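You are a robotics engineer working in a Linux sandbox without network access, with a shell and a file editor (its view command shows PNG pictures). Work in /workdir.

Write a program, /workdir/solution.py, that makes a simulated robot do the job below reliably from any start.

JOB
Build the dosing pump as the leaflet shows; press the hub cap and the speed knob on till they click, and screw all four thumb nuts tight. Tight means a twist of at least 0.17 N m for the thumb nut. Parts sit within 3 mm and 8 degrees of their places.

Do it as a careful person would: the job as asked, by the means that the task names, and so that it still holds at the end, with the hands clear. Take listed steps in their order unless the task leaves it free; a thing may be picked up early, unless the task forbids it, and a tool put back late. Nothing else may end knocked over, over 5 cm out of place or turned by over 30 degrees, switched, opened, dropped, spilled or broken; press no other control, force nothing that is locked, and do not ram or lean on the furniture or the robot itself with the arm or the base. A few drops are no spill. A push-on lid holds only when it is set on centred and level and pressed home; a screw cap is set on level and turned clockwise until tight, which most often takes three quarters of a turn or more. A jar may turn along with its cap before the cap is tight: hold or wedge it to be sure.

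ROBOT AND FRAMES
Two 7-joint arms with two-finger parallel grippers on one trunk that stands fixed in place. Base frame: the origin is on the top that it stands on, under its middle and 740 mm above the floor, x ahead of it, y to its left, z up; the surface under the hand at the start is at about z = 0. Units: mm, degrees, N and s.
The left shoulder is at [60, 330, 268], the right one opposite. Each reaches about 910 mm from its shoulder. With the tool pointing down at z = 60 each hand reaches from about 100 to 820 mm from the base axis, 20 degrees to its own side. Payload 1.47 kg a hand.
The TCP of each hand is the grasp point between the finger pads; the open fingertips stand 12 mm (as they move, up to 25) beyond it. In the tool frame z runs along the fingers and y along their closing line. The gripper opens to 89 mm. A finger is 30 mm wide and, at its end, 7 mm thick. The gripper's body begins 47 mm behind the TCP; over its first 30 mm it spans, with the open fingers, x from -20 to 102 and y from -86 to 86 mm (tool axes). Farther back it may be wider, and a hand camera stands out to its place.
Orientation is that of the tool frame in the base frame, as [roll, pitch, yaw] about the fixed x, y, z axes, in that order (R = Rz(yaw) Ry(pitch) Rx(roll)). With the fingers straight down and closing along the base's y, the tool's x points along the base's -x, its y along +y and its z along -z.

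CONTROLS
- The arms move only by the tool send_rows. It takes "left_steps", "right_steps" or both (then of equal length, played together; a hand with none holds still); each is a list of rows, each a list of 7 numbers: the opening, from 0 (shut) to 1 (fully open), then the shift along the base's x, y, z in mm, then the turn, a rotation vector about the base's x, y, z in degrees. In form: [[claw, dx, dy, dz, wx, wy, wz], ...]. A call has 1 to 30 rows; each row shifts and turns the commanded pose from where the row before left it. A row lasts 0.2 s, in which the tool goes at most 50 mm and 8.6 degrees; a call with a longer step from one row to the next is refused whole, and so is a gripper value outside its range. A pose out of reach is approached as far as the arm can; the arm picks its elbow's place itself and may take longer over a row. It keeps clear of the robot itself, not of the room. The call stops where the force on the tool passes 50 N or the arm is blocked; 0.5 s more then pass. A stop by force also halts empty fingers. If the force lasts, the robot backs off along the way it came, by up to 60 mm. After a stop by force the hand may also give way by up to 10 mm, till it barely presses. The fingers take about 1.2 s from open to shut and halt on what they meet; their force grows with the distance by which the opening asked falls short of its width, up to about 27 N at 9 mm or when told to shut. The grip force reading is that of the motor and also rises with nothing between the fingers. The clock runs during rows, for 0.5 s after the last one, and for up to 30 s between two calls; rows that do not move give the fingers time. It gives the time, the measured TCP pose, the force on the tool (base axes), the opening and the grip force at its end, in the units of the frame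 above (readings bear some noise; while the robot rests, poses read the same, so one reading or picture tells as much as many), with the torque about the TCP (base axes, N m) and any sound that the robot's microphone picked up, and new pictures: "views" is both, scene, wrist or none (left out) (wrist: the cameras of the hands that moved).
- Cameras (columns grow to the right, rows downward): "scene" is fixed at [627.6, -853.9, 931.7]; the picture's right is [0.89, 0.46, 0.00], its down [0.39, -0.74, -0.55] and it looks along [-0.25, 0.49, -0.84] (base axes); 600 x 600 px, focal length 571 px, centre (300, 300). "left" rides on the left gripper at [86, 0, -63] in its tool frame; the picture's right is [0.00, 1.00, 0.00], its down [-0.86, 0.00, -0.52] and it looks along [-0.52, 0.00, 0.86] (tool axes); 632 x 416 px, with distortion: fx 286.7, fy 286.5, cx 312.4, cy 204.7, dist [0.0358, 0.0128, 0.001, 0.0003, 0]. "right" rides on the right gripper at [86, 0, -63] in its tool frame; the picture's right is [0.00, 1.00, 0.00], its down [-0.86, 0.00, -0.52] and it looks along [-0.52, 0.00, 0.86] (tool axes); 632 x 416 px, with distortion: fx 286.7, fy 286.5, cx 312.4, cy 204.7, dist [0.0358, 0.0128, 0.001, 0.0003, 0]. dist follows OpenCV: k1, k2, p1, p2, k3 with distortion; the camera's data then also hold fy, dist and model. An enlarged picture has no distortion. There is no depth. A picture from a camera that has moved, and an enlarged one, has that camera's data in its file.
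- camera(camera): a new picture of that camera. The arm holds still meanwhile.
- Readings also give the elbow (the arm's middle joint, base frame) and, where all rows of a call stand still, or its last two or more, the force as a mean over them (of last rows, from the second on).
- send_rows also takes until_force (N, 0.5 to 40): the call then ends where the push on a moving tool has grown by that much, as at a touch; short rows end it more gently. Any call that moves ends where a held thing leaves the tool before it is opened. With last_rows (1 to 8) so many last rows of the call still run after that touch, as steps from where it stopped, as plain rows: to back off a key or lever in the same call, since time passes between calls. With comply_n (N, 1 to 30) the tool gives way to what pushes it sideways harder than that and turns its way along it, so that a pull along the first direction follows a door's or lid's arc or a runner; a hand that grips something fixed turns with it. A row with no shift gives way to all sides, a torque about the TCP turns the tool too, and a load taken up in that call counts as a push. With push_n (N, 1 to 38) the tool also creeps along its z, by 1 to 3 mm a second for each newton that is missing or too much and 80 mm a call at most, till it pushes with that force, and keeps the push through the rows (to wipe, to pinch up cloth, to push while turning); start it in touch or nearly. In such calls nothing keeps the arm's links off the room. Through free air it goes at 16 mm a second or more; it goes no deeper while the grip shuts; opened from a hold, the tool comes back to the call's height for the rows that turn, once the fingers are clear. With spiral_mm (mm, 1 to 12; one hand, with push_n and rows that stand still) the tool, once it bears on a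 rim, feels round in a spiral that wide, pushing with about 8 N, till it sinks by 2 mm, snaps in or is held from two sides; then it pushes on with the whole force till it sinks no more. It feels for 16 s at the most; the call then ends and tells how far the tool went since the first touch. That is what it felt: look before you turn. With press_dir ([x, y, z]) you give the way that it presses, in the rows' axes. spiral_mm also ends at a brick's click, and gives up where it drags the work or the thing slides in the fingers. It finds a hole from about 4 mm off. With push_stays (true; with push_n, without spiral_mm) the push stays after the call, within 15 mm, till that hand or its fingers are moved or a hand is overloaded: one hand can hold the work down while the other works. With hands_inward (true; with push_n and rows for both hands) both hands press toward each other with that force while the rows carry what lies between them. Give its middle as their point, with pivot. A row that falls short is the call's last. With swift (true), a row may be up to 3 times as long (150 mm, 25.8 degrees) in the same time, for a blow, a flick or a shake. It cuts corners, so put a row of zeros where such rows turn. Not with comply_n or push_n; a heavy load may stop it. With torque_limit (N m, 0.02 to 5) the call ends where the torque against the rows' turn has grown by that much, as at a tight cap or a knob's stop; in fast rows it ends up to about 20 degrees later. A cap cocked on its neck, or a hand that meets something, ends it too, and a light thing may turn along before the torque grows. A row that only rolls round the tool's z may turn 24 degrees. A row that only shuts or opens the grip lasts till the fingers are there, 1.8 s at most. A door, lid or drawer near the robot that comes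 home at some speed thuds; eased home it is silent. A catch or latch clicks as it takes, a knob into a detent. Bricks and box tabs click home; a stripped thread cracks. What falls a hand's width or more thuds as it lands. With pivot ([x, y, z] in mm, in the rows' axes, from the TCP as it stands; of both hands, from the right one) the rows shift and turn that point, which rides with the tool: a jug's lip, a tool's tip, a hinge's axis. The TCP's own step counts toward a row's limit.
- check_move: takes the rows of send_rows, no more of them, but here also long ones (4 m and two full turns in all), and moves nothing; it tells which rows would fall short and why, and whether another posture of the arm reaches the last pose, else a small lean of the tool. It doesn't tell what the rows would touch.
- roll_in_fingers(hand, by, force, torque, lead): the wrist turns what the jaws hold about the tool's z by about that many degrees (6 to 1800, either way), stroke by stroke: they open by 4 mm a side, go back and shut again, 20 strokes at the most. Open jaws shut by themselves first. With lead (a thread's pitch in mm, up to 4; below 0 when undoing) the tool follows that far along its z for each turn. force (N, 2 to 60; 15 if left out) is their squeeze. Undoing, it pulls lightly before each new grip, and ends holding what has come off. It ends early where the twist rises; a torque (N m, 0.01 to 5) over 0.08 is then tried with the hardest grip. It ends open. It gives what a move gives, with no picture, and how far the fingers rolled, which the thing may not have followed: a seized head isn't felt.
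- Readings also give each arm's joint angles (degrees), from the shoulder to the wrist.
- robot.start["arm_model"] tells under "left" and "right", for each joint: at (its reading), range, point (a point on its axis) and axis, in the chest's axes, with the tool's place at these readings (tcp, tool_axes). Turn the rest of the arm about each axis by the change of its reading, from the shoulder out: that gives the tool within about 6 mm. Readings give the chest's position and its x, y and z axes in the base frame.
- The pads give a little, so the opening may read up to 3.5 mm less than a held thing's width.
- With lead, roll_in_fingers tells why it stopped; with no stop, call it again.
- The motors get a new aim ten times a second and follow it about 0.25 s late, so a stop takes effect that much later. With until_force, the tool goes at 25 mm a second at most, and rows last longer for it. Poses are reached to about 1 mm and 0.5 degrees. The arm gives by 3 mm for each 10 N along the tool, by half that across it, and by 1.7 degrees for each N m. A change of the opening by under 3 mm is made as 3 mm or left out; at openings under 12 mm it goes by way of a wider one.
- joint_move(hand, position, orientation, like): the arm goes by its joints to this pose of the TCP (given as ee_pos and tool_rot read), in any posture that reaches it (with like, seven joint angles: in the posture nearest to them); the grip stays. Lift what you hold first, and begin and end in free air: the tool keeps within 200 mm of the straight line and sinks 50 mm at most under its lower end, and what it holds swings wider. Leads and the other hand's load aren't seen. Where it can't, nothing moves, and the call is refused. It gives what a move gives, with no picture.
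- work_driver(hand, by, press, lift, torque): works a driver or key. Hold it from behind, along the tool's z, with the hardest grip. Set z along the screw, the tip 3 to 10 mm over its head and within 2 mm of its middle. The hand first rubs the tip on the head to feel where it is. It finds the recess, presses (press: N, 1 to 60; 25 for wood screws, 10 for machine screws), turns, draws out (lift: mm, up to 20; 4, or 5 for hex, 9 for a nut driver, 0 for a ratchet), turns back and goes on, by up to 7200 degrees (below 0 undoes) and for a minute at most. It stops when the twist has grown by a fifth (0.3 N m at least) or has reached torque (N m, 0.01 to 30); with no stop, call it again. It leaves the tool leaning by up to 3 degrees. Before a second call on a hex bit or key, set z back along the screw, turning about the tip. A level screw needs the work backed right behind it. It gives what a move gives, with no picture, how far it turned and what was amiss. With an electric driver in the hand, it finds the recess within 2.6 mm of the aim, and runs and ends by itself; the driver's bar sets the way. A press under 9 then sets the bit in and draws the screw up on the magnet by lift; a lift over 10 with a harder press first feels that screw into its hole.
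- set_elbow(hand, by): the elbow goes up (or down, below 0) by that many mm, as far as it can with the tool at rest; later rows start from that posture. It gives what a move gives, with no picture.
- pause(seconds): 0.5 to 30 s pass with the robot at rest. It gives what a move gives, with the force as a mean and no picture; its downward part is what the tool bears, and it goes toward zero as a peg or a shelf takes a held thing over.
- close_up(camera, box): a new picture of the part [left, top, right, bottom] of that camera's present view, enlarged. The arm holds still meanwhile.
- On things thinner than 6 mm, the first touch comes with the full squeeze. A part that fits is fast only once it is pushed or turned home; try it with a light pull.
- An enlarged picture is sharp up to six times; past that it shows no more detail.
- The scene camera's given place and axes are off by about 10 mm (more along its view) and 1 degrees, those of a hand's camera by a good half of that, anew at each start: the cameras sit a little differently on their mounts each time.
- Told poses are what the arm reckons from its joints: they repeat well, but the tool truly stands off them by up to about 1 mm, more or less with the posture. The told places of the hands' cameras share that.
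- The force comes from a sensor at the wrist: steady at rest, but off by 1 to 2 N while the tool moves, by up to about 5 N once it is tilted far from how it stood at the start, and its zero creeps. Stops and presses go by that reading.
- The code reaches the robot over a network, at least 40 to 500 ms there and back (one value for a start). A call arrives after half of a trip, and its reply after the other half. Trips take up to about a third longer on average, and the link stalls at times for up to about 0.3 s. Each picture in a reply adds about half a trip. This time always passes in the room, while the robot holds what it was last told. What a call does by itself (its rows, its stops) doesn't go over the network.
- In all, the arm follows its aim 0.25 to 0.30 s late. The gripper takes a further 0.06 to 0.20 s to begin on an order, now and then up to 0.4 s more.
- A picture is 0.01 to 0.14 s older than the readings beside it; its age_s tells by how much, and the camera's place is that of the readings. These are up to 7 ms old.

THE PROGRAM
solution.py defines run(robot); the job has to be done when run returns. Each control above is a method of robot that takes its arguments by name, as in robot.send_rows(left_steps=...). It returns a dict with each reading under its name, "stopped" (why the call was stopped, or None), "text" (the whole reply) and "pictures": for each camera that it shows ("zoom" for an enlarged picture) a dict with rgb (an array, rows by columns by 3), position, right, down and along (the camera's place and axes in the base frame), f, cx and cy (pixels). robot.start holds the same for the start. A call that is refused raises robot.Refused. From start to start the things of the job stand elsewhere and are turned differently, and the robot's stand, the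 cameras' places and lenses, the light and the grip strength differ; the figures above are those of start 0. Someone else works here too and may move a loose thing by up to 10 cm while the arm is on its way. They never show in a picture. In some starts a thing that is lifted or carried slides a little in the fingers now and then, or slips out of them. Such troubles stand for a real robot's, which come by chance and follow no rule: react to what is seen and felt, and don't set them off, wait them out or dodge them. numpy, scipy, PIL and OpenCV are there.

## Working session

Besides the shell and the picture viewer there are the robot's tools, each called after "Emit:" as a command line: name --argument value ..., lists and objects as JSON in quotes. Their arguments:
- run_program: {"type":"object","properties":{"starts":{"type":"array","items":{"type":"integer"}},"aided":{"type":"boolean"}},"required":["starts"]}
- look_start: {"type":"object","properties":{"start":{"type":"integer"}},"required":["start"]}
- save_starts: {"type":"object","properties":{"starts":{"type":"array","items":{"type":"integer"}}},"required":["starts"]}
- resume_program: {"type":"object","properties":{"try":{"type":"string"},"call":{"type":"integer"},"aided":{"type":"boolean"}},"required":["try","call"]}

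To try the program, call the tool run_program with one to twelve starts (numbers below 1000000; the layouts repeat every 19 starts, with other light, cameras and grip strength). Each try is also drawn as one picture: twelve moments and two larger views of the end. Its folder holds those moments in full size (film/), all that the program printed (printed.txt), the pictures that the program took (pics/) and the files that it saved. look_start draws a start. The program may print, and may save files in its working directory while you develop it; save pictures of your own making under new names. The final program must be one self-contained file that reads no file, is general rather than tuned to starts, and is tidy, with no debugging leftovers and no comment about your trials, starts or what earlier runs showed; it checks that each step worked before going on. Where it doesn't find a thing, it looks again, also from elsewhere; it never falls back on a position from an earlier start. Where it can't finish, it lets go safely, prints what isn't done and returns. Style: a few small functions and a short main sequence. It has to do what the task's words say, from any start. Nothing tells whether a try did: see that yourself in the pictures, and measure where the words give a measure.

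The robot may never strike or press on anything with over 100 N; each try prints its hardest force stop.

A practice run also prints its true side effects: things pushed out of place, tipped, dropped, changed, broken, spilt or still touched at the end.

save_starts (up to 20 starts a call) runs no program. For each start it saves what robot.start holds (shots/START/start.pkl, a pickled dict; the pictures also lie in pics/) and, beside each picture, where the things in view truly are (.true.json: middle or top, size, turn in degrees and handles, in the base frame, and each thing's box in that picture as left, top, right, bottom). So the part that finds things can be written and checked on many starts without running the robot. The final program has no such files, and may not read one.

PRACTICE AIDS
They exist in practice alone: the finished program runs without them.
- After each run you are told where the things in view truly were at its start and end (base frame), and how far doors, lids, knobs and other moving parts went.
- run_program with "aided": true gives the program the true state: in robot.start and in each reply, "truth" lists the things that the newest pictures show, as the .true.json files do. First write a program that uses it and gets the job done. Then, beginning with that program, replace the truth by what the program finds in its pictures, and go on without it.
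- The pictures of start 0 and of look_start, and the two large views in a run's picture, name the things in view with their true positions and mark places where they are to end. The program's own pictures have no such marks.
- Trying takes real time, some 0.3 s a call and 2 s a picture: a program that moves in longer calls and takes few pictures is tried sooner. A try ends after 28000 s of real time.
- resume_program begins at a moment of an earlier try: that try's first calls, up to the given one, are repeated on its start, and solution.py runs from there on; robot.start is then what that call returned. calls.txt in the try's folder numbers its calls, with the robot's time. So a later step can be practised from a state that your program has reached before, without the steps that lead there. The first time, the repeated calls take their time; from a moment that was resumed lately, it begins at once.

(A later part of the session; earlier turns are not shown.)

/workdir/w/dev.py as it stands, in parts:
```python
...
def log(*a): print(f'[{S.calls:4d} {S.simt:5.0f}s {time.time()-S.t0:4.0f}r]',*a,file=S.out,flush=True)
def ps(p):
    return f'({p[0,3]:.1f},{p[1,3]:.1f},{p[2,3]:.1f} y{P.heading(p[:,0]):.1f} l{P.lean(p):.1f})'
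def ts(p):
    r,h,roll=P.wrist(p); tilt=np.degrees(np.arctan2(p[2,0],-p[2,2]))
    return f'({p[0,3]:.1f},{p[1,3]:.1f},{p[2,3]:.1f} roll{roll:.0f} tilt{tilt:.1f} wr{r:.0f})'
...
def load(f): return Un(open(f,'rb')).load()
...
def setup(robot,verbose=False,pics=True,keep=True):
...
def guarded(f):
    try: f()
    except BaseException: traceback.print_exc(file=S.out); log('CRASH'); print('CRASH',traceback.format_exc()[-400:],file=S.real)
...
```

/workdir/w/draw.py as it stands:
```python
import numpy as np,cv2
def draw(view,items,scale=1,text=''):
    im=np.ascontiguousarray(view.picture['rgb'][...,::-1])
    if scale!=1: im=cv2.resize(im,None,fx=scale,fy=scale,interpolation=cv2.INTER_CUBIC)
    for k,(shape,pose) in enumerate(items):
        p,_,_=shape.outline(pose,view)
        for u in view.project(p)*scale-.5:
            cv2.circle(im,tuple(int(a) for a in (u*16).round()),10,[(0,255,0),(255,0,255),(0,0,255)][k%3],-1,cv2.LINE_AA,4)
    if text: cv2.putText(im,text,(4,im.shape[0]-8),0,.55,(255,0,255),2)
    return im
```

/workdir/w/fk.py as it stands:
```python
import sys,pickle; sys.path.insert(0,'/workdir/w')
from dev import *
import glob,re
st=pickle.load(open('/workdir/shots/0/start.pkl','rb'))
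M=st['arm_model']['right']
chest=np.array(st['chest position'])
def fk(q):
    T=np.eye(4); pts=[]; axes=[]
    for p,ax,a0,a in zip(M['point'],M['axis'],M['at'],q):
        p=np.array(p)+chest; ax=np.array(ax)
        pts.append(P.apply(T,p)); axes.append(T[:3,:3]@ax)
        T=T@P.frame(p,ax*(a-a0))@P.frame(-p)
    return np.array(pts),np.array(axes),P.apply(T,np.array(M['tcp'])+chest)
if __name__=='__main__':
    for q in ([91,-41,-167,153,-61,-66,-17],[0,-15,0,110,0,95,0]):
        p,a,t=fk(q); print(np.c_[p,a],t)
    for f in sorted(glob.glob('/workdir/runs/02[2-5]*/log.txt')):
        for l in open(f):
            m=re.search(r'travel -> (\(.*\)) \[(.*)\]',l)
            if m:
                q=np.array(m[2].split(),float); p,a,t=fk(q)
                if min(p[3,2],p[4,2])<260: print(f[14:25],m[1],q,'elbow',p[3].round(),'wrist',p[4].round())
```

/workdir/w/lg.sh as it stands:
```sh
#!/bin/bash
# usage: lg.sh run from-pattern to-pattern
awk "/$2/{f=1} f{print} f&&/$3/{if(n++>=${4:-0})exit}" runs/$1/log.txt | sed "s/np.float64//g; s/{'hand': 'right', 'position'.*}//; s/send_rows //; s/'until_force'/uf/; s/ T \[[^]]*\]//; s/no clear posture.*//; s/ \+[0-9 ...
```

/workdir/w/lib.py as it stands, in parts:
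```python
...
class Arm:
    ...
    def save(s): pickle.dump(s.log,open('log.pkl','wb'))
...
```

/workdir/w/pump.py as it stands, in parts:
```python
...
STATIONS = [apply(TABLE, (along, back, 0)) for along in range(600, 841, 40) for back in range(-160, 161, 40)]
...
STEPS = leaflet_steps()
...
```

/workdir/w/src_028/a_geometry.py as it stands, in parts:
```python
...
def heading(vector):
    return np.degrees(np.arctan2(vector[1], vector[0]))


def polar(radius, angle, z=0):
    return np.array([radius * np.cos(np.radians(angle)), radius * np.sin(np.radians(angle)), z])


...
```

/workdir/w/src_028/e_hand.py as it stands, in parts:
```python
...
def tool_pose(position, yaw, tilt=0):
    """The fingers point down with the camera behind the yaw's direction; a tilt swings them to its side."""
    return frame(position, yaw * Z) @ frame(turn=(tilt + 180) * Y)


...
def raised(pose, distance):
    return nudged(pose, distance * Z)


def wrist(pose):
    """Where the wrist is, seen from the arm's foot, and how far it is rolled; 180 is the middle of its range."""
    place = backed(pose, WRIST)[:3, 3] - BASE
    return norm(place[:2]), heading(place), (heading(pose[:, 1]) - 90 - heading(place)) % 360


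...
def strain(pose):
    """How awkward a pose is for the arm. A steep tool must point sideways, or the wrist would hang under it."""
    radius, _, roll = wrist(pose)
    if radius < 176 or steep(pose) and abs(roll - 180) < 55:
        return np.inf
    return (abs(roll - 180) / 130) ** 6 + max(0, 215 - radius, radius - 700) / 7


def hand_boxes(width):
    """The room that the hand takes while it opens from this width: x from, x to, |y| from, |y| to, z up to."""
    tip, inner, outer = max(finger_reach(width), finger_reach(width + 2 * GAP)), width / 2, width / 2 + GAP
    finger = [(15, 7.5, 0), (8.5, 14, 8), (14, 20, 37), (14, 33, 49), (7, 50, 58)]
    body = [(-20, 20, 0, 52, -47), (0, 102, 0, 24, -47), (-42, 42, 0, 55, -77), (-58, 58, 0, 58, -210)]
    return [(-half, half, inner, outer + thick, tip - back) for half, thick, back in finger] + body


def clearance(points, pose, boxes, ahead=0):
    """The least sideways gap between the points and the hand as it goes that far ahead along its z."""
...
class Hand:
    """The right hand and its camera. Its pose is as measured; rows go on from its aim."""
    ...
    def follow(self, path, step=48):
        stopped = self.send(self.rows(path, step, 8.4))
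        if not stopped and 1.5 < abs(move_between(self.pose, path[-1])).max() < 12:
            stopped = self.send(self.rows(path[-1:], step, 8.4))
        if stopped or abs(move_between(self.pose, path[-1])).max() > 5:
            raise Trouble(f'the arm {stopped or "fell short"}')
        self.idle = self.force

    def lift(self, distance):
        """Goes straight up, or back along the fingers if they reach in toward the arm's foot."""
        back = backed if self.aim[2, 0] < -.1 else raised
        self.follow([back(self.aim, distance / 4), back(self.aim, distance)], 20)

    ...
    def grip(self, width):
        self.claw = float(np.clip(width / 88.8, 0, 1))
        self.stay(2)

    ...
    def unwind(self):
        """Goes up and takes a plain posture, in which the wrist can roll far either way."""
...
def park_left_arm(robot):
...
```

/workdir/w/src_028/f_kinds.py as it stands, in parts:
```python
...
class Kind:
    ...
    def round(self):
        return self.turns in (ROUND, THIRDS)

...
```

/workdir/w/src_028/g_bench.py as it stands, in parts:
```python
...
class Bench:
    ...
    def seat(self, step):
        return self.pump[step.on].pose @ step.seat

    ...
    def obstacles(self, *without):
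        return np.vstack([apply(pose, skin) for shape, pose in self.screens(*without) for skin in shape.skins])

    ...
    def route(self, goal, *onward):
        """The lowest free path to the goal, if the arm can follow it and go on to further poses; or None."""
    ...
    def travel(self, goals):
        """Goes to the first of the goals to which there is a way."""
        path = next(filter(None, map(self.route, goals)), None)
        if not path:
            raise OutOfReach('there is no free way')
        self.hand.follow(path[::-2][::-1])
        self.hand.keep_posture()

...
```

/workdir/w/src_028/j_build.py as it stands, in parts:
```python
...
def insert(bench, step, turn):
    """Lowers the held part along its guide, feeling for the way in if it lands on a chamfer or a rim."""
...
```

```bash
cd /workdir && cat w/dev.py; for r in 58 67 75; do echo == $r; grep -n "Trying\|leant\|Stopped" runs/028_start$r/log.txt | head -8; done; W=220 w/lg.sh 028_start58 "=== STEP 9" "Trying" 0 | tail -40
```

```text
"""Development wrapper: logs, annotated pictures, checkpoints."""
import sys,os,time,pickle,traceback,importlib
sys.path.insert(0,'/workdir/w')
import numpy as np,cv2
import pump as P
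from draw import draw
np.set_printoptions(suppress=True,precision=2,linewidth=220)
NAMES={id(v):k for k,v in vars(P).items() if isinstance(v,(P.Shape,P.Kind))}
GLOB={k:v for k,v in vars(P).items() if isinstance(v,(P.Shape,P.Kind))}
for i,st in enumerate(getattr(P,'STEPS',[])):
    GLOB[f'step{i}']=st; NAMES[id(st)]=f'step{i}'
    if id(st.guide) not in NAMES: GLOB[f'guide{i}']=st.guide; NAMES[id(st.guide)]=f'guide{i}'
for w in range(0,91): GLOB[f'fingers{w}']=None
class S: mute=False; limit=2500; shorts=0; maxshort=150; calls=0; t0=time.time(); robot=None; n=0; depth=0; truth=None; simt=0; fing={}
def log(*a): print(f'[{S.calls:4d} {S.simt:5.0f}s {time.time()-S.t0:4.0f}r]',*a,file=S.out,flush=True)
def ps(p):
    return f'({p[0,3]:.1f},{p[1,3]:.1f},{p[2,3]:.1f} y{P.heading(p[:,0]):.1f} l{P.lean(p):.1f})'
def ts(p):
    r,h,roll=P.wrist(p); tilt=np.degrees(np.arctan2(p[2,0],-p[2,2]))
    return f'({p[0,3]:.1f},{p[1,3]:.1f},{p[2,3]:.1f} roll{roll:.0f} tilt{tilt:.1f} wr{r:.0f})'
class Spy:
    def __init__(s,r): s._r=r; s.start=r.start; s.Refused=r.Refused
    def __getattr__(s,n):
        f=getattr(s._r,n)
        def g(**k):
            S.calls+=1
            if S.calls>S.limit or S.shorts>S.maxshort: raise KeyboardInterrupt('budget')
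            try: r=f(**k)
            except Exception as e: log('REFUSED',n,e); raise
            S.simt=r.get('time',S.simt)
            pass
            if r.get('truth'): S.truth=r['truth']
            S.joints=r.get('right_joint angles',getattr(S,'joints',0))
            opts={a:b for a,b in k.items() if not a.endswith('_steps')}
            if n=='check_move':
                if 'short' in r['text']: S.shorts+=1; log('  check:',r['text'][r['text'].find('(row'):][:170].replace('\n',' '))
            elif n not in('camera','close_up'):
                known=('time','left_','right_','chest')
                extra=' | '.join(l for l in r['text'].split('\n') if l.strip() and not l.strip().startswith(known) and 'joints allow' not in l).replace('right hand out of reach, approached as far as the arm can','OOR')
                rows=k.get('right_steps',[])
                if opts or r['stopped'] or extra not in getattr(S,'plain',()) or S.verbose:
                    extra=extra.replace('(right hand): the force on the tool changed by as much as was asked; the commanded pose now lies on the row\'s line, as far along as the tool got','TOUCH')
                    log(f'  {n} n={len(rows)}',opts,np.array(r['right_ee_pos']),'w',r['right_width'],'F',np.array(r['right_ft_force']),'T',np.array(r['right_wrist_torque']),*(['J',np.array(r['right_joint angles']).round()] if S.verbose or n!='send_rows' else []),extra[:700])
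                if not opts and not r['stopped'] and not hasattr(S,'plain'): S.plain=(extra,'')
            return r
        return g
def wrap(owner,name,after=None,before=None):
    f=getattr(owner,name,None)
    if f is None: return
    def g(*a,**k):
        if before: before(*a,**k)
        S.depth+=name in('refine','locate')
        try: r=f(*a,**k)
        finally: S.depth-=name in('refine','locate')
        if after: after(r,*a,**k)
        return r
    setattr(owner,name,g)
def save_fit(shape,start,fit,view):
    S.n+=1; nm=NAMES.get(id(shape),'?')
    d=P.apply(fit.pose,shape.middle)-P.apply(start,shape.middle)
    log(f'  fit#{S.n} {nm} {ps(fit.pose)} d={d} t={P.turn_between(start,fit.pose)} share={fit.share:.2f} spread={fit.spread:.2f} len={fit.length:.0f}')
    if S.pics:
        cv2.imwrite(f'fit{S.n:03d}.jpg',draw(view,[(shape,fit.pose)],1,f'{S.n} {nm} {fit.share:.2f}'))
def on_refine(fit,shape,pose,views,*a,**k):
    if S.depth==0 and len(views)<4 and not S.mute: save_fit(shape,pose,fit,views[-1])
    if S.mute and (S.last is None or fit.merit>S.last[2].merit): S.last=(shape,pose,fit,views[-1])
def on_locate(fit,shape,guesses,view,*a,**k):
    if S.depth==0: save_fit(shape,guesses[0],fit,view)
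class Pk(pickle.Pickler):
    def persistent_id(s,o):
        if isinstance(o,Spy): return 'robot'
        if id(o) in NAMES: return NAMES[id(o)]
        if id(o) in S.fing: return S.fing[id(o)]
class Un(pickle.Unpickler):
    def persistent_load(s,i): return S.robot if i=='robot' else P.fingers(int(i[7:])) if i.startswith('fingers') else GLOB[i]
def dump(o,f):
    P.View.__getstate__=lambda v:{**v.__dict__,'blurred':{}}
    Pk(open(f,'wb')).dump(o)
def load(f): return Un(open(f,'rb')).load()
def checkpoint(bench,name):
    views=bench.views
    if name!='stock': bench.views=[]
    dump((bench,S.calls,S.n),f'cp_{name}.pkl'); bench.views=views; log('CHECKPOINT',name,'call',S.calls)
def setup(robot,verbose=False,pics=True,keep=True):
    S.out=open('log.txt','w'); S.real=sys.stdout; sys.stdout=S.out; S.robot=Spy(robot); S.verbose=verbose; S.pics=pics; S.t0=time.time()
    wrap(P,'refine',on_refine); wrap(P,'locate',on_locate)
    wrap(P,'fingers',lambda r,w:S.fing.__setitem__(id(r),f'fingers{w}'))
    def on_look(v,*a,**k):
        if keep: dump((v,a[0].pose,a[0].width),f'view{S.calls:04d}.pkl')
    wrap(P.Hand,'look',on_look)
    wrap(P.Bench,'travel',lambda r,b,g:log('  travel ->',ts(b.hand.pose),np.round(S.joints)))
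    wrap(P,'examine',lambda r,b,k,s:log('examine',k.name,s,'->',r and (r.kind.name,r.middle,ps(r.pose))))
    wrap(P,'calibrate',lambda r,b:log('calibrated',b.hand.mount[:3,3],P.turn_between(np.eye(4),b.hand.mount),'motor',ps(b.pump[None].pose),'centre',P.apply(b.pump[None].pose,(30,0,69))))
    wrap(P,'find_large',lambda r,sh,*a,**k:log('large',NAMES[id(sh)],ps(r)))
    wrap(P,'direct_plan',lambda r,b,t,s:log('direct',t.kind.name,ps(t.pose),r and ('pick',ts(t.pose@P.at(yaw=r[1])@r[0].pose),'turn',r[2])))
    wrap(P,'righting_plan',lambda r,b,t:log('righting',t.kind.name,ps(t.pose),r and ('pick',ts(t.pose@r.pose),'w',round(r.width,1),'tipping',round(r.tipping),'cost',round(r.cost,1))))
    wrap(P,'take',lambda r,b,t,g:log('taken w',b.hand.width,'hold',b.hold[:3,3],'nominal',P.inv(g.pose)[:3,3]))
    wrap(P,'see_hold',lambda r,b:(setattr(S,'mute',False),S.last and save_fit(*S.last)),lambda b:(setattr(S,'mute',True),setattr(S,'last',None)))
    wrap(P,'see_hold',lambda r,b:log('hold',b.hold[:3,3],'axis',b.hold[:3,2]*57.3,'w',b.hand.width))
    wrap(P,'aim',lambda r,b,s,t:(log('aim',ts(r)),setattr(S,'goal',r)))
    wrap(P.Hand,'feel',lambda r,h,g,*a,**k:log('  feel left',round(r,1),'off goal',(h.pose-getattr(S,'goal',g))[:3,3] if P.norm((h.pose-getattr(S,'goal',g))[:2,3])<10 else (h.pose-g)[:3,3],P.turn_between(g,h.pose)))
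    wrap(P,'note',lambda r,b,k,p:log('noted',k.name,ps(r.pose)))
    wrap(P,'find_leaflet',lambda r,*a:log('leaflet',ps(r)))
    return S.robot
def guarded(f):
    try: f()
    except BaseException: traceback.print_exc(file=S.out); log('CRASH'); print('CRASH',traceback.format_exc()[-400:],file=S.real)
    log('END'); sys.stdout=S.real; print(''.join(l for l in open('log.txt') if l.startswith(('Trying','Stopped','The pump','Looking')) or 'leant' in l)[-1200:])
== 58
453:Trying again, since the wrist hangs too low.
456:Trying again, since the wrist hangs too low.
459:Trying again, since the wrist hangs too low.
462:Trying again, since the wrist hangs too low.
465:Trying again, since the wrist hangs too low.
468:Stopped, since the wrist hangs too low. Not done: hub cap, track housing, inlet fitting, outlet fitting, cover, thumb nut, thumb nut, thumb nut, thumb nut, speed knob
471:[ 455   669s  658r]   send_rows n=22 {'until_force': 4} [ 398.  -650.6   36.9] w 22.1 F [-0.4  0.7 -0.6] T [-0.06 -0.11 -0.07] the right forearm leant on something, up to 54 N | hardest press of base, trunk or arm so far: 54 N | stops so far: 1 | stopped in row 18 (right hand): the arm was blocked (forearm on something outside); the commanded pose is now the measured one
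== 67
287:Trying again, since the arm stopped in row 10 (right hand): the held thing left the tool; the commanded pose is now the measured one.
341:Trying again, since the wrist hangs too low.
344:Trying again, since the wrist hangs too low.
347:Trying again, since the wrist hangs too low.
350:Trying again, since the wrist hangs too low.
353:Trying again, since the wrist hangs too low.
356:Stopped, since the wrist hangs too low. Not done: roller, roller, keeper disc, hub cap, track housing, inlet fitting, outlet fitting, cover, thumb nut, thumb nut, thumb nut, thumb nut, speed knob
359:[ 338   541s  531r]   send_rows n=22 {'until_force': 4} [ 399.3 -651.    39.6] w 17.2 F [-0.5  0.3  0.9] T [0.05 0.15 0.01] the right forearm leant on something, up to 56 N | hardest press of base, trunk or arm so far: 55 N | stops so far: 1 | stopped in row 17 (right hand): the arm was blocked (forearm on something outside); the commanded pose is now the measured one
== 75
307:Trying again, since the wrist hangs too low.
310:Trying again, since the wrist hangs too low.
313:Trying again, since the wrist hangs too low.
316:Trying again, since the wrist hangs too low.
319:Trying again, since the wrist hangs too low.
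322:Stopped, since the wrist hangs too low. Not done: roller, roller, keeper disc, hub cap, track housing, inlet fitting, outlet fitting, cover, thumb nut, thumb nut, thumb nut, thumb nut, speed knob
[ 390   579s] === STEP 9 hub cap
[ 390   579s] direct hub cap (78.8,-163.5,12.5 y-0.7 l180.0) None
[ 391   579s] righting hub cap (78.8,-163.5,12.5 y-0.7 l180.0) ('pick', '(85.8,-151.5,29.9 roll167 tilt-22.0 wr288)', 'w', (22.0), 'tipping', 90, 'cost', (6.5))
[ 395   589s]   set_elbow n=0 {'hand': 'right', 'by': 100} [  97.4 -130.7   86.6] w 27.5 F [ 1.7 -1.3 -2.1] J [ 49. -24.  27. 162.  17.  62.   1.] OOR: row 1
[ 395   589s]   travel -> (97.4,-130.7,86.6 roll167 tilt-21.5 wr308) [ 49. -24.  27. 162.  17.  62.   1.]
[ 396   589s]   fit#169 CAP (79.3,-163.7,12.5 y-0.6 l180.0) d=[ 0.44 -0.14  0.  ] t=[ 0.   -0.    0.12] share=0.52 spread=0.51 len=184
[ 399   593s]   n=6 {uf: 6} [  85.4 -151.1   29.5] w 27.5 F [-0.1 -0.4 -0.5] 
[ 399   593s]   feel left 1.0 off goal [-0.82  0.48 -0.36] [-0.09  0.05 -0.12]
[ 401   596s] taken w 22.1 hold [-6.74  0.   21.27] nominal [-6.43  0.   21.32]
[ 406   607s]   set_elbow n=0 {'hand': 'right', 'by': 100} [ 400.8 -645.9   84.3] w 22.1 F [-0.7  0.8 -0.5] J [  81.  -45. -154.  148.  -58.  -56.  -19.] 
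Trying again, since the wrist hangs too low.
```

```bash
cd /workdir && nproc && W=200 w/lg.sh 028_start62 "=== STEP 11" "righting" 0 | tail -32; cat > w/t_62.py <<'E'
import sys,time; sys.path.insert(0,'/workdir/w')
from dev import *
b,_,_=load('/workdir/runs/028_start62/cp_12.pkl')
st=P.STEPS[12]; seat=b.seat(st); t=[x for x in b.loose if x.kind is st.kind][0]
ob=b.obstacles(t)
print('motor',ps(b.pump[None].pose),'housing',ps(b.pump[P.STEPS[10]].pose),'inlet',ps(b.pump[P.STEPS[11]].pose),P.inv(b.pump[P.STEPS[10]].pose)@b.pump[P.STEPS[11]].pose)
for g in t.kind.grips:
    for nm,pl in (('pick',t.pose),('put',P.raised(seat,1.5))):
        p=pl@g.pose; print(nm,ts(p),round(P.strain(p),2),round(P.clearance(ob,p,P.hand_boxes(g.width)),2))
E
python3 w/t_62.py
```

```text
2
[ 444   748s]   travel -> (644.6,-277.1,139.5 roll180 tilt0.1 wr586) [ 16.  28. -13.  95.   7.  58.  -4.]
[ 445   748s]   fit#164 FITTING (643.3,-278.0,0.5 y-112.2 l0.0) d=[-3.15 -0.03 -0.  ] t=[  -0.     -0.   -112.19] share=0.60 spread=0.59 len=269
[ 445   748s]   fit#165 FITTING (644.4,-278.1,33.7 y70.2 l155.6) d=[-7.83 -0.51  2.57] t=[133.88 -52.27 -39.79] share=0.34 spread=0.33 len=220
[ 445   748s]   fit#166 FITTING (643.3,-278.0,0.5 y-112.2 l0.0) d=[ 0. -0.  0.] t=[0.   0.   0.02] share=0.60 spread=0.59 len=269
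[ 448   761s]   set_elbow n=0 {'hand': 'right', 'by': 100} [ 619.9 -241.5  132.7] w 6.1 F [-0.2  0.2  0.1] J [ 23.  20. -10. 111. -22.  44.  84.] OOR: row 1
[ 448   761s]   travel -> (619.9,-241.5,132.7 roll106 tilt20.0 wr528) [ 23.  20. -10. 111. -22.  44.  84.]
[ 449   761s]   fit#167 FITTING (643.0,-278.0,0.5 y-112.3 l0.0) d=[-3.48  0.05 -0.  ] t=[  -0.     -0.   -112.29] share=0.70 spread=0.70 len=234
[ 449   761s]   fit#168 FITTING (643.1,-278.0,0.5 y-112.3 l0.0) d=[-0.25  0.06  0.  ] t=[ 0.    0.   -0.12] share=0.62 spread=0.61 len=503
[ 449   761s]   fit#169 FITTING (643.1,-278.0,0.5 y-112.3 l0.0) d=[ 0.08 -0.03  0.  ] t=[ 0.    0.   -0.03] share=0.62 spread=0.61 len=503
[ 449   761s] noted inlet fitting (643.1,-278.0,0.5 y-112.3 l0.0)
[ 449   761s] examine inlet fitting [ 644.   -277.      0.47] -> ('inlet fitting', array([ 640.6 , -276.97,   15.  ]), '(643.1,-278.0,0.5 y-112.3 l0.0)')
[ 451   761s] direct inlet fitting (643.1,-278.0,0.5 y-112.3 l0.0) ('pick', '(633.8,-274.2,40.6 roll152 tilt-0.0 wr577)', 'turn', 0)
[ 454   769s]   travel -> (633.6,-274.1,100.4 roll152 tilt0.1 wr576) [  4.  28.   2. 101.  -2.  51.  29.]
[ 455   769s]   fit#170 FITTING (643.1,-278.1,0.5 y-112.2 l0.0) d=[-0.01 -0.13  0.  ] t=[0.  0.  0.1] share=0.70 spread=0.68 len=218
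[ 457   773s]   n=7 {uf: 6} [ 633.3 -274.1   40.1] w 24.1 F [-0.2 -0.2 -0.3] 
[ 457   773s]   feel left 0.8 off goal [-0.53  0.25 -0.5 ] [-0.04 -0.09  0.32]
[ 459   776s] taken w 18.0 hold [10.68 -0.   39.6 ] nominal [10.  -0.  40.1]
[ 461   779s]   travel -> (418.2,-257.0,202.3 roll201 tilt0.0 wr366) [  5. -18.   6. 140.   2.  58. -23.]
[ 462   779s]   fit#171 LANDMARKS (484.3,-235.6,0.4 y-57.4 l0.0) d=[-0.24  0.03 -0.04] t=[ 0.    0.   -0.07] share=0.79 spread=0.78 len=243
[ 463   779s]   fit#172 HOUSING (485.3,-235.2,62.3 y-57.4 l0.2) d=[ 0.25 -0.03  0.06] t=[-0.    0.    0.06] share=0.74 spread=0.68 len=572
[ 464   779s]   fit#173 FITTING (427.1,-251.5,162.6 y-57.5 l0.5) d=[ 0.04 -0.28 -0.08] t=[-0.33  0.4  -0.14] share=0.70 spread=0.69 len=179
[ 464   779s] hold [10.43  0.27 39.71] axis [  0.51  -0.06 -57.3 ] w 18.0
[ 464   779s] aim (418.2,-256.6,127.6 roll201 tilt0.7 wr362)
[ 466   784s]   n=9 {uf: 6} [ 418.3 -256.8  153.6] w 18.0 F [-0.1  0.1 -0.3] 
[ 466   784s]   feel left 0.1 off goal [ 0.13 -0.2  26.02] [-0.03  0.2  -0.18]
[ 467   789s]   n=15 {uf: 6} [ 419.  -256.6  127.9] w 18.0 F [-0.1 -0.1  0.2] stopped in row 15 TOUCH
[ 467   789s]   feel left 3.4 off goal [ 0.83 -0.    0.32] [-0.   -0.07 -0.04]
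[ 470   792s]   fit#174 FITTING (428.1,-251.3,88.3 y-57.3 l1.2) d=[ 0.67 -0.66  0.33] t=[ 0.7  -0.64  0.13] share=0.73 spread=0.71 len=105
[ 470   792s] CHECKPOINT 12 call 470
[ 470   792s] === STEP 12 outlet fitting
[ 470   792s] direct outlet fitting (590.2,-622.9,0.5 y-141.3 l0.0) None
[ 471   792s] righting outlet fitting (590.2,-622.9,0.5 y-141.3 l0.0) ('pick', '(588.5,-620.8,38.1 roll157 tilt-0.0 wr603)', 'w', (17.6), 'tipping', 0, 'cost', (1.7))
motor (484.3,-235.6,0.4 y-57.4 l0.0) housing (485.0,-235.2,62.2 y-57.5 l0.2) inlet (428.1,-251.3,88.3 y-57.3 l1.2) [[  1.    -0.     0.   -17.  ]
 [  0.     1.    -0.02 -56.56]
 [ -0.     0.02   1.    26.38]
 [  0.     0.     0.     1.  ]]
pick (584.0,-615.1,34.6 roll337 tilt-0.0 wr597) 3.13 2.89
put (437.9,-286.3,123.6 roll26 tilt-0.2 wr379) 2.77 0.12
pick (584.0,-615.1,34.6 roll157 tilt-0.0 wr597) 0.0 2.89
put (437.9,-286.3,123.6 roll206 tilt0.2 wr379) 0.0 0.12
pick (584.0,-615.1,40.6 roll337 tilt-0.0 wr597) 3.13 25.0
put (437.9,-286.3,129.6 roll26 tilt-0.2 wr379) 2.77 0.12
pick (584.0,-615.1,40.6 roll157 tilt-0.0 wr597) 0.0 25.0
put (437.9,-286.3,129.6 roll206 tilt0.2 wr379) 0.0 0.12
```

```bash
cd /workdir && cat > solution.py <<'E'
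import sys; sys.path.insert(0,'/workdir/w')
from dev import *
import fk
def run(robot):
    robot=setup(robot,pics=False,keep=False)
    def main():
        key=min((58,62,67,75),key=lambda s:abs(np.load(f'/workdir/w/first{s}.npy')-robot.start['pictures']['right']['position']).max())
        b,_,_=load(f'/workdir/runs/028_start{key}/cp_stock.pkl'); b.hand=P.Hand(robot); h=b.hand
        P.park_left_arm(robot); h.lift(max(380-h.pose[2,3],0))
        h.grip(22); rng=np.random.default_rng(key); n=0
        S.maxshort=1000
        while n<26:
            be=rng.uniform(-20,90); r=rng.choice([140,200,300,450,600])
            start=P.tool_pose(P.BASE+P.polar(r,be,130),be+rng.uniform(130,230),-22 if r<180 else rng.choice([-22,-12,0]))
            place=P.STATIONS[rng.integers(len(P.STATIONS))]
            goal=P.tool_pose(place+85*P.Z,P.heading(place-P.BASE)+rng.uniform(95,265),rng.choice([68,68,57]))
            ob=b.obstacles()
            if P.strain(start)>10 or P.strain(goal)>10 or P.wrist(goal)[0]<230 or min(P.clearance(ob,p,P.hand_boxes(22),20) for p in (start,goal))<15: continue
            try:
                b.travel([start]); j0=np.round(h.joints); s0=h.pose
                path=b.route(goal)
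                if not path: log('RES noway',ts(goal)); continue
                h.follow(path[::-2][::-1]); n+=1
                p,_,_=fk.fk(h.joints)
                log('RES',ts(s0),j0,'->',ts(goal),np.round(h.joints),'wristz',p[4,2].round(),'elbowz',p[3,2].round())
                if h.joints[5]<10:
                    h.follow(path[::-2]+[s0]); log('RES   back',np.round(h.joints))
            except P.Trouble as t:
                log('RES trouble',t); h.unwind()
    guarded(main)
E
python3 - <<'E'
import json,glob,numpy as np
for s in (58,62,67,75):
    f=sorted(glob.glob(f'/workdir/runs/028_start{s}/pics/*right*.json'))[:2]; print(f)
E
ls runs/028_start58 | head -5; ls runs/028_start58/pics | head -5; ls shots | head -30
```

```text
['/workdir/runs/028_start58/pics/000_right.json', '/workdir/runs/028_start58/pics/006_right.json']
['/workdir/runs/028_start62/pics/000_right.json', '/workdir/runs/028_start62/pics/006_right.json']
['/workdir/runs/028_start67/pics/000_right.json', '/workdir/runs/028_start67/pics/006_right.json']
['/workdir/runs/028_start75/pics/000_right.json', '/workdir/runs/028_start75/pics/007_right.json']
calls.txt
cp_1.pkl
cp_2.pkl
cp_3.pkl
cp_4.pkl
000_left.json
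000_left.png
000_right.json
000_right.png
000_scene.json
0
1
10
11
12
13
14
15
16
17
18
2
3
4
5
6
7
8
9
```

Emit:
save_starts --starts '[58,62,67,75]'

```text
shots/58: start.pkl, pics/000_scene.true.json, pics/000_right.true.json, pics/000_left.true.json
shots/62: start.pkl, pics/000_scene.true.json, pics/000_right.true.json, pics/000_left.true.json
shots/67: start.pkl, pics/000_scene.true.json, pics/000_right.true.json, pics/000_left.true.json
shots/75: start.pkl, pics/000_scene.true.json, pics/000_right.true.json, pics/000_left.true.json
```

```bash
cd /workdir && python3 - <<'E'
import pickle,numpy as np
for s in (58,62,67,75):
    p=pickle.load(open(f'/workdir/shots/{s}/start.pkl','rb'))['pictures']['right']['position']; np.save(f'w/first{s}.npy',p); print(p)
E
```

```text
[ 301.9 -494.3  352.7]
[ 294.9 -536.3  372.9]
[ 332.1 -484.7  366.2]
[ 274.2 -420.7  377.7]
```

Emit:
run_program --starts '[58,62,67,75]'

```text
start 58: the program ran to its end; ended at 447 s after 155 calls; force stops 0; side effects: none; picture: runs/030_start58/film.png
truly, at the start (base frame, mm): pump motor middle [333.0, -313.0, 69.0], turned 81.0 degrees; thrust washer middle [297.0, -108.0, 22.0], turned -48.0 degrees; drive disc middle [200.0, 0.0, 25.0], turned -48.0 degrees; roller pin middle [148.0, -47.0, 22.0], turned -48.0 degrees; roller middle [367.0, -73.0, 9.0], turned 132.0 degrees; roller pin middle [181.0, -85.0, 22.0], turned -48.0 degrees; roller pin middle [215.0, -122.0, 22.0], turned -48.0 degrees; roller middle [444.0, -175.0, 10.0], turned 81.0 degrees; keeper disc middle [250.0, -56.0, 24.0], turned -48.0 degrees; track housing middle [454.0, -440.0, 28.0], turned 133.0 degrees; inlet fitting middle [596.0, -342.0, 15.0], turned 126.0 degrees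; outlet fitting middle [633.0, -583.0, 27.0], turned 164.0 degrees; pump cover middle [635.0, -458.0, 30.0], turned -45.0 degrees; thumb nut middle [753.0, -446.0, 8.0], turned -43.0 degrees; thumb nut middle [478.0, -566.0, 8.0], turned -62.0 degrees; thumb nut middle [376.0, -541.0, 8.0], turned -41.0 degrees
truly, at the end (base frame, mm): pump motor middle [333.0, -313.0, 69.0], turned 81.0 degrees; thrust washer middle [297.0, -108.0, 22.0], turned -48.0 degrees; drive disc middle [200.0, 0.0, 25.0], turned -48.0 degrees; roller pin middle [148.0, -47.0, 22.0], turned -48.0 degrees; roller middle [367.0, -73.0, 9.0], turned 132.0 degrees; roller pin middle [181.0, -85.0, 22.0], turned -48.0 degrees; roller middle [91.0, 16.0, 10.0], turned -9.0 degrees; roller pin middle [215.0, -122.0, 22.0], turned -48.0 degrees; roller middle [444.0, -175.0, 10.0], turned 81.0 degrees; keeper disc middle [250.0, -56.0, 24.0], turned -48.0 degrees; track housing middle [454.0, -440.0, 28.0], turned 133.0 degrees; inlet fitting middle [514.0, -295.0, 15.0], turned 137.0 degrees; outlet fitting middle [633.0, -583.0, 27.0], turned 164.0 degrees; pump cover middle [635.0, -458.0, 30.0], turned -45.0 degrees; thumb nut middle [753.0, -446.0, 8.0], turned -43.0 degrees; thumb nut middle [376.0, -541.0, 8.0], turned -41.0 degrees
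[  37   110s   65r]   send_rows n=27 {} [ 454.5 -622.8   88. ] w 22.4 F [-2.4 -2.  -0.9] T [ 0.04 -0.22  0.35] the right wrist leant on something, up to 22 N
[  38   111s   66r]   send_rows n=1 {} [ 456.9 -622.7   90.7] w 22.4 F [-2.4 -1.9 -1.1] T [ 0.03 -0.22  0.35] the right wrist leant on something, up to 57 N | hardest press of base, trunk or arm so far: 56 N | stops so far: 1 | stopped in row 1 (right hand): the arm was blocked (hand on something outside); the commanded pose is now the measured one
[  39   114s   67r]   send_rows n=11 {} [ 456.1 -622.4  297.9] w 22.4 F [-2.2 -1.7 -0.9] T [ 0.01 -0.2   0.32] the right wrist leant on something, up to 15 N | hardest press of base, trunk or arm so far: 56 N | stops so far: 1

start 62: the program ran to its end; ended at 467 s after 159 calls; force stops 0; side effects: none; picture: runs/030_start62/film.png
truly, at the start (base frame, mm): pump motor middle [500.0, -261.0, 69.0], turned -57.0 degrees; thrust washer middle [339.0, -100.0, 22.0], turned -48.0 degrees; drive disc middle [241.0, 7.0, 25.0], turned -48.0 degrees; roller pin middle [223.0, -77.0, 22.0], turned -48.0 degrees; roller middle [276.0, -255.0, 9.0], turned -143.0 degrees; roller pin middle [257.0, -114.0, 22.0], turned -48.0 degrees; keeper disc middle [291.0, -49.0, 24.0], turned -48.0 degrees; track housing middle [317.0, -305.0, 28.0], turned -133.0 degrees; inlet fitting middle [712.0, -331.0, 15.0], turned -110.0 degrees; outlet fitting middle [588.0, -621.0, 15.0], turned -141.0 degrees; pump cover middle [670.0, -423.0, 30.0], turned -45.0 degrees; hub cap middle [329.0, 36.0, 7.0], turned 107.0 degrees; speed knob middle [170.0, 94.0, 9.0], turned 113.0 degrees; thumb nut middle [724.0, -573.0, 8.0], turned -120.0 degrees; thumb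 nut middle [418.0, -460.0, 8.0], turned 95.0 degrees; thumb nut middle [353.0, -397.0, 8.0], turned 55.0 degrees
truly, at the end (base frame, mm): pump motor middle [500.0, -261.0, 69.0], turned -57.0 degrees; thrust washer middle [339.0, -100.0, 22.0], turned -48.0 degrees; drive disc middle [241.0, 7.0, 25.0], turned -48.0 degrees; roller middle [53.0, -88.0, 10.0], turned -5.0 degrees; roller pin middle [223.0, -77.0, 22.0], turned -48.0 degrees; roller middle [276.0, -255.0, 9.0], turned -143.0 degrees; roller pin middle [257.0, -114.0, 22.0], turned -48.0 degrees; roller middle [134.0, -186.0, 10.0], turned -165.0 degrees; keeper disc middle [291.0, -49.0, 24.0], turned -48.0 degrees; track housing middle [317.0, -305.0, 28.0], turned -133.0 degrees; inlet fitting middle [712.0, -331.0, 15.0], turned -110.0 degrees; outlet fitting middle [588.0, -621.0, 15.0], turned -141.0 degrees; pump cover middle [670.0, -423.0, 30.0], turned -45.0 degrees; hub cap middle [329.0, 36.0, 7.0], turned 107.0 degrees; speed knob middle [170.0, 94.0, 9.0], turned 113.0 degrees; thumb nut middle [724.0, -573.0, 8.0], turned -120.0 degrees

start 67: the program ran to its end; ended at 459 s after 149 calls; force stops 0; side effects: none; picture: runs/030_start67/film.png
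truly, at the start (base frame, mm): pump motor middle [332.0, -304.0, 69.0], turned -45.0 degrees; thrust washer middle [276.0, -120.0, 22.0], turned -45.0 degrees; drive disc middle [173.0, -18.0, 25.0], turned -45.0 degrees; roller middle [187.0, 73.0, 10.0], turned -53.0 degrees; roller pin middle [159.0, -102.0, 22.0], turned -45.0 degrees; roller middle [147.0, -258.0, 9.0], turned -53.0 degrees; roller pin middle [194.0, -138.0, 22.0], turned -45.0 degrees; roller middle [124.0, -225.0, 10.0], turned 179.0 degrees; keeper disc middle [226.0, -71.0, 24.0], turned -45.0 degrees; track housing middle [452.0, -418.0, 28.0], turned -41.0 degrees; inlet fitting middle [735.0, -423.0, 15.0], turned -152.0 degrees; outlet fitting middle [363.0, -514.0, 15.0], turned 99.0 degrees; pump cover middle [654.0, -449.0, 30.0], turned -47.0 degrees; speed knob middle [395.0, -179.0, 9.0], turned 33.0 degrees; thumb nut middle [762.0, -551.0, 8.0], turned -59.0 degrees; thumb nut middle [530.0, -351.0, 8.0], turned -5.0 degrees
truly, at the end (base frame, mm): pump motor middle [332.0, -304.0, 69.0], turned -45.0 degrees; thrust washer middle [276.0, -120.0, 22.0], turned -45.0 degrees; drive disc middle [173.0, -18.0, 25.0], turned -45.0 degrees; roller middle [187.0, 73.0, 10.0], turned -53.0 degrees; roller pin middle [159.0, -102.0, 22.0], turned -45.0 degrees; roller middle [147.0, -258.0, 9.0], turned -53.0 degrees; roller pin middle [194.0, -138.0, 22.0], turned -45.0 degrees; roller middle [124.0, -225.0, 10.0], turned 179.0 degrees; keeper disc middle [226.0, -71.0, 24.0], turned -45.0 degrees; track housing middle [452.0, -418.0, 28.0], turned -41.0 degrees; inlet fitting middle [735.0, -423.0, 15.0], turned -152.0 degrees; pump cover middle [654.0, -449.0, 30.0], turned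 -47.0 degrees; speed knob middle [395.0, -179.0, 9.0], turned 33.0 degrees; thumb nut middle [762.0, -551.0, 8.0], turned -59.0 degrees; thumb nut middle [530.0, -351.0, 8.0], turned -5.0 degrees; thumb nut middle [427.0, -235.0, 8.0], turned 8.0 degrees

start 75: the program ran to its end; ended at 477 s after 152 calls; force stops 0; side effects: none; picture: runs/030_start75/film.png
truly, at the start (base frame, mm): pump motor middle [337.0, -289.0, 69.0], turned 15.0 degrees; thrust washer middle [226.0, -132.0, 22.0], turned -44.0 degrees; drive disc middle [122.0, -31.0, 25.0], turned -44.0 degrees; roller pin middle [73.0, -82.0, 22.0], turned -44.0 degrees; roller middle [358.0, -86.0, 10.0], turned 58.0 degrees; roller pin middle [109.0, -116.0, 22.0], turned -44.0 degrees; roller middle [217.0, -380.0, 10.0], turned -58.0 degrees; roller pin middle [145.0, -151.0, 22.0], turned -44.0 degrees; roller middle [290.0, -94.0, 9.0], turned 124.0 degrees; keeper disc middle [176.0, -83.0, 24.0], turned -44.0 degrees; track housing middle [413.0, -460.0, 28.0], turned -52.0 degrees; inlet fitting middle [678.0, -615.0, 15.0], turned 173.0 degrees; outlet fitting middle [514.0, -674.0, 15.0], turned -110.0 degrees; pump cover middle [628.0, -463.0, 30.0], turned -46.0 degrees; speed knob middle [291.0, 13.0, 9.0], turned -109.0 degrees; thumb nut middle [563.0, -536.0, 20.0], turned -155.0 degrees
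truly, at the end (base frame, mm): pump motor middle [337.0, -289.0, 69.0], turned 15.0 degrees; thrust washer middle [226.0, -132.0, 22.0], turned -44.0 degrees; drive disc middle [122.0, -31.0, 25.0], turned -44.0 degrees; roller pin middle [73.0, -82.0, 22.0], turned -44.0 degrees; roller middle [358.0, -86.0, 10.0], turned 58.0 degrees; roller pin middle [109.0, -116.0, 22.0], turned -44.0 degrees; roller middle [217.0, -380.0, 10.0], turned -58.0 degrees; roller pin middle [145.0, -151.0, 22.0], turned -44.0 degrees; roller middle [290.0, -94.0, 9.0], turned 124.0 degrees; keeper disc middle [176.0, -83.0, 24.0], turned -44.0 degrees; track housing middle [413.0, -460.0, 28.0], turned -52.0 degrees; inlet fitting middle [678.0, -615.0, 15.0], turned 173.0 degrees; outlet fitting middle [514.0, -674.0, 15.0], turned -110.0 degrees; pump cover middle [628.0, -463.0, 30.0], turned -46.0 degrees; speed knob middle [291.0, 13.0, 9.0], turned -109.0 degrees; thumb nut middle [563.0, -536.0, 20.0], turned -155.0 degrees
```

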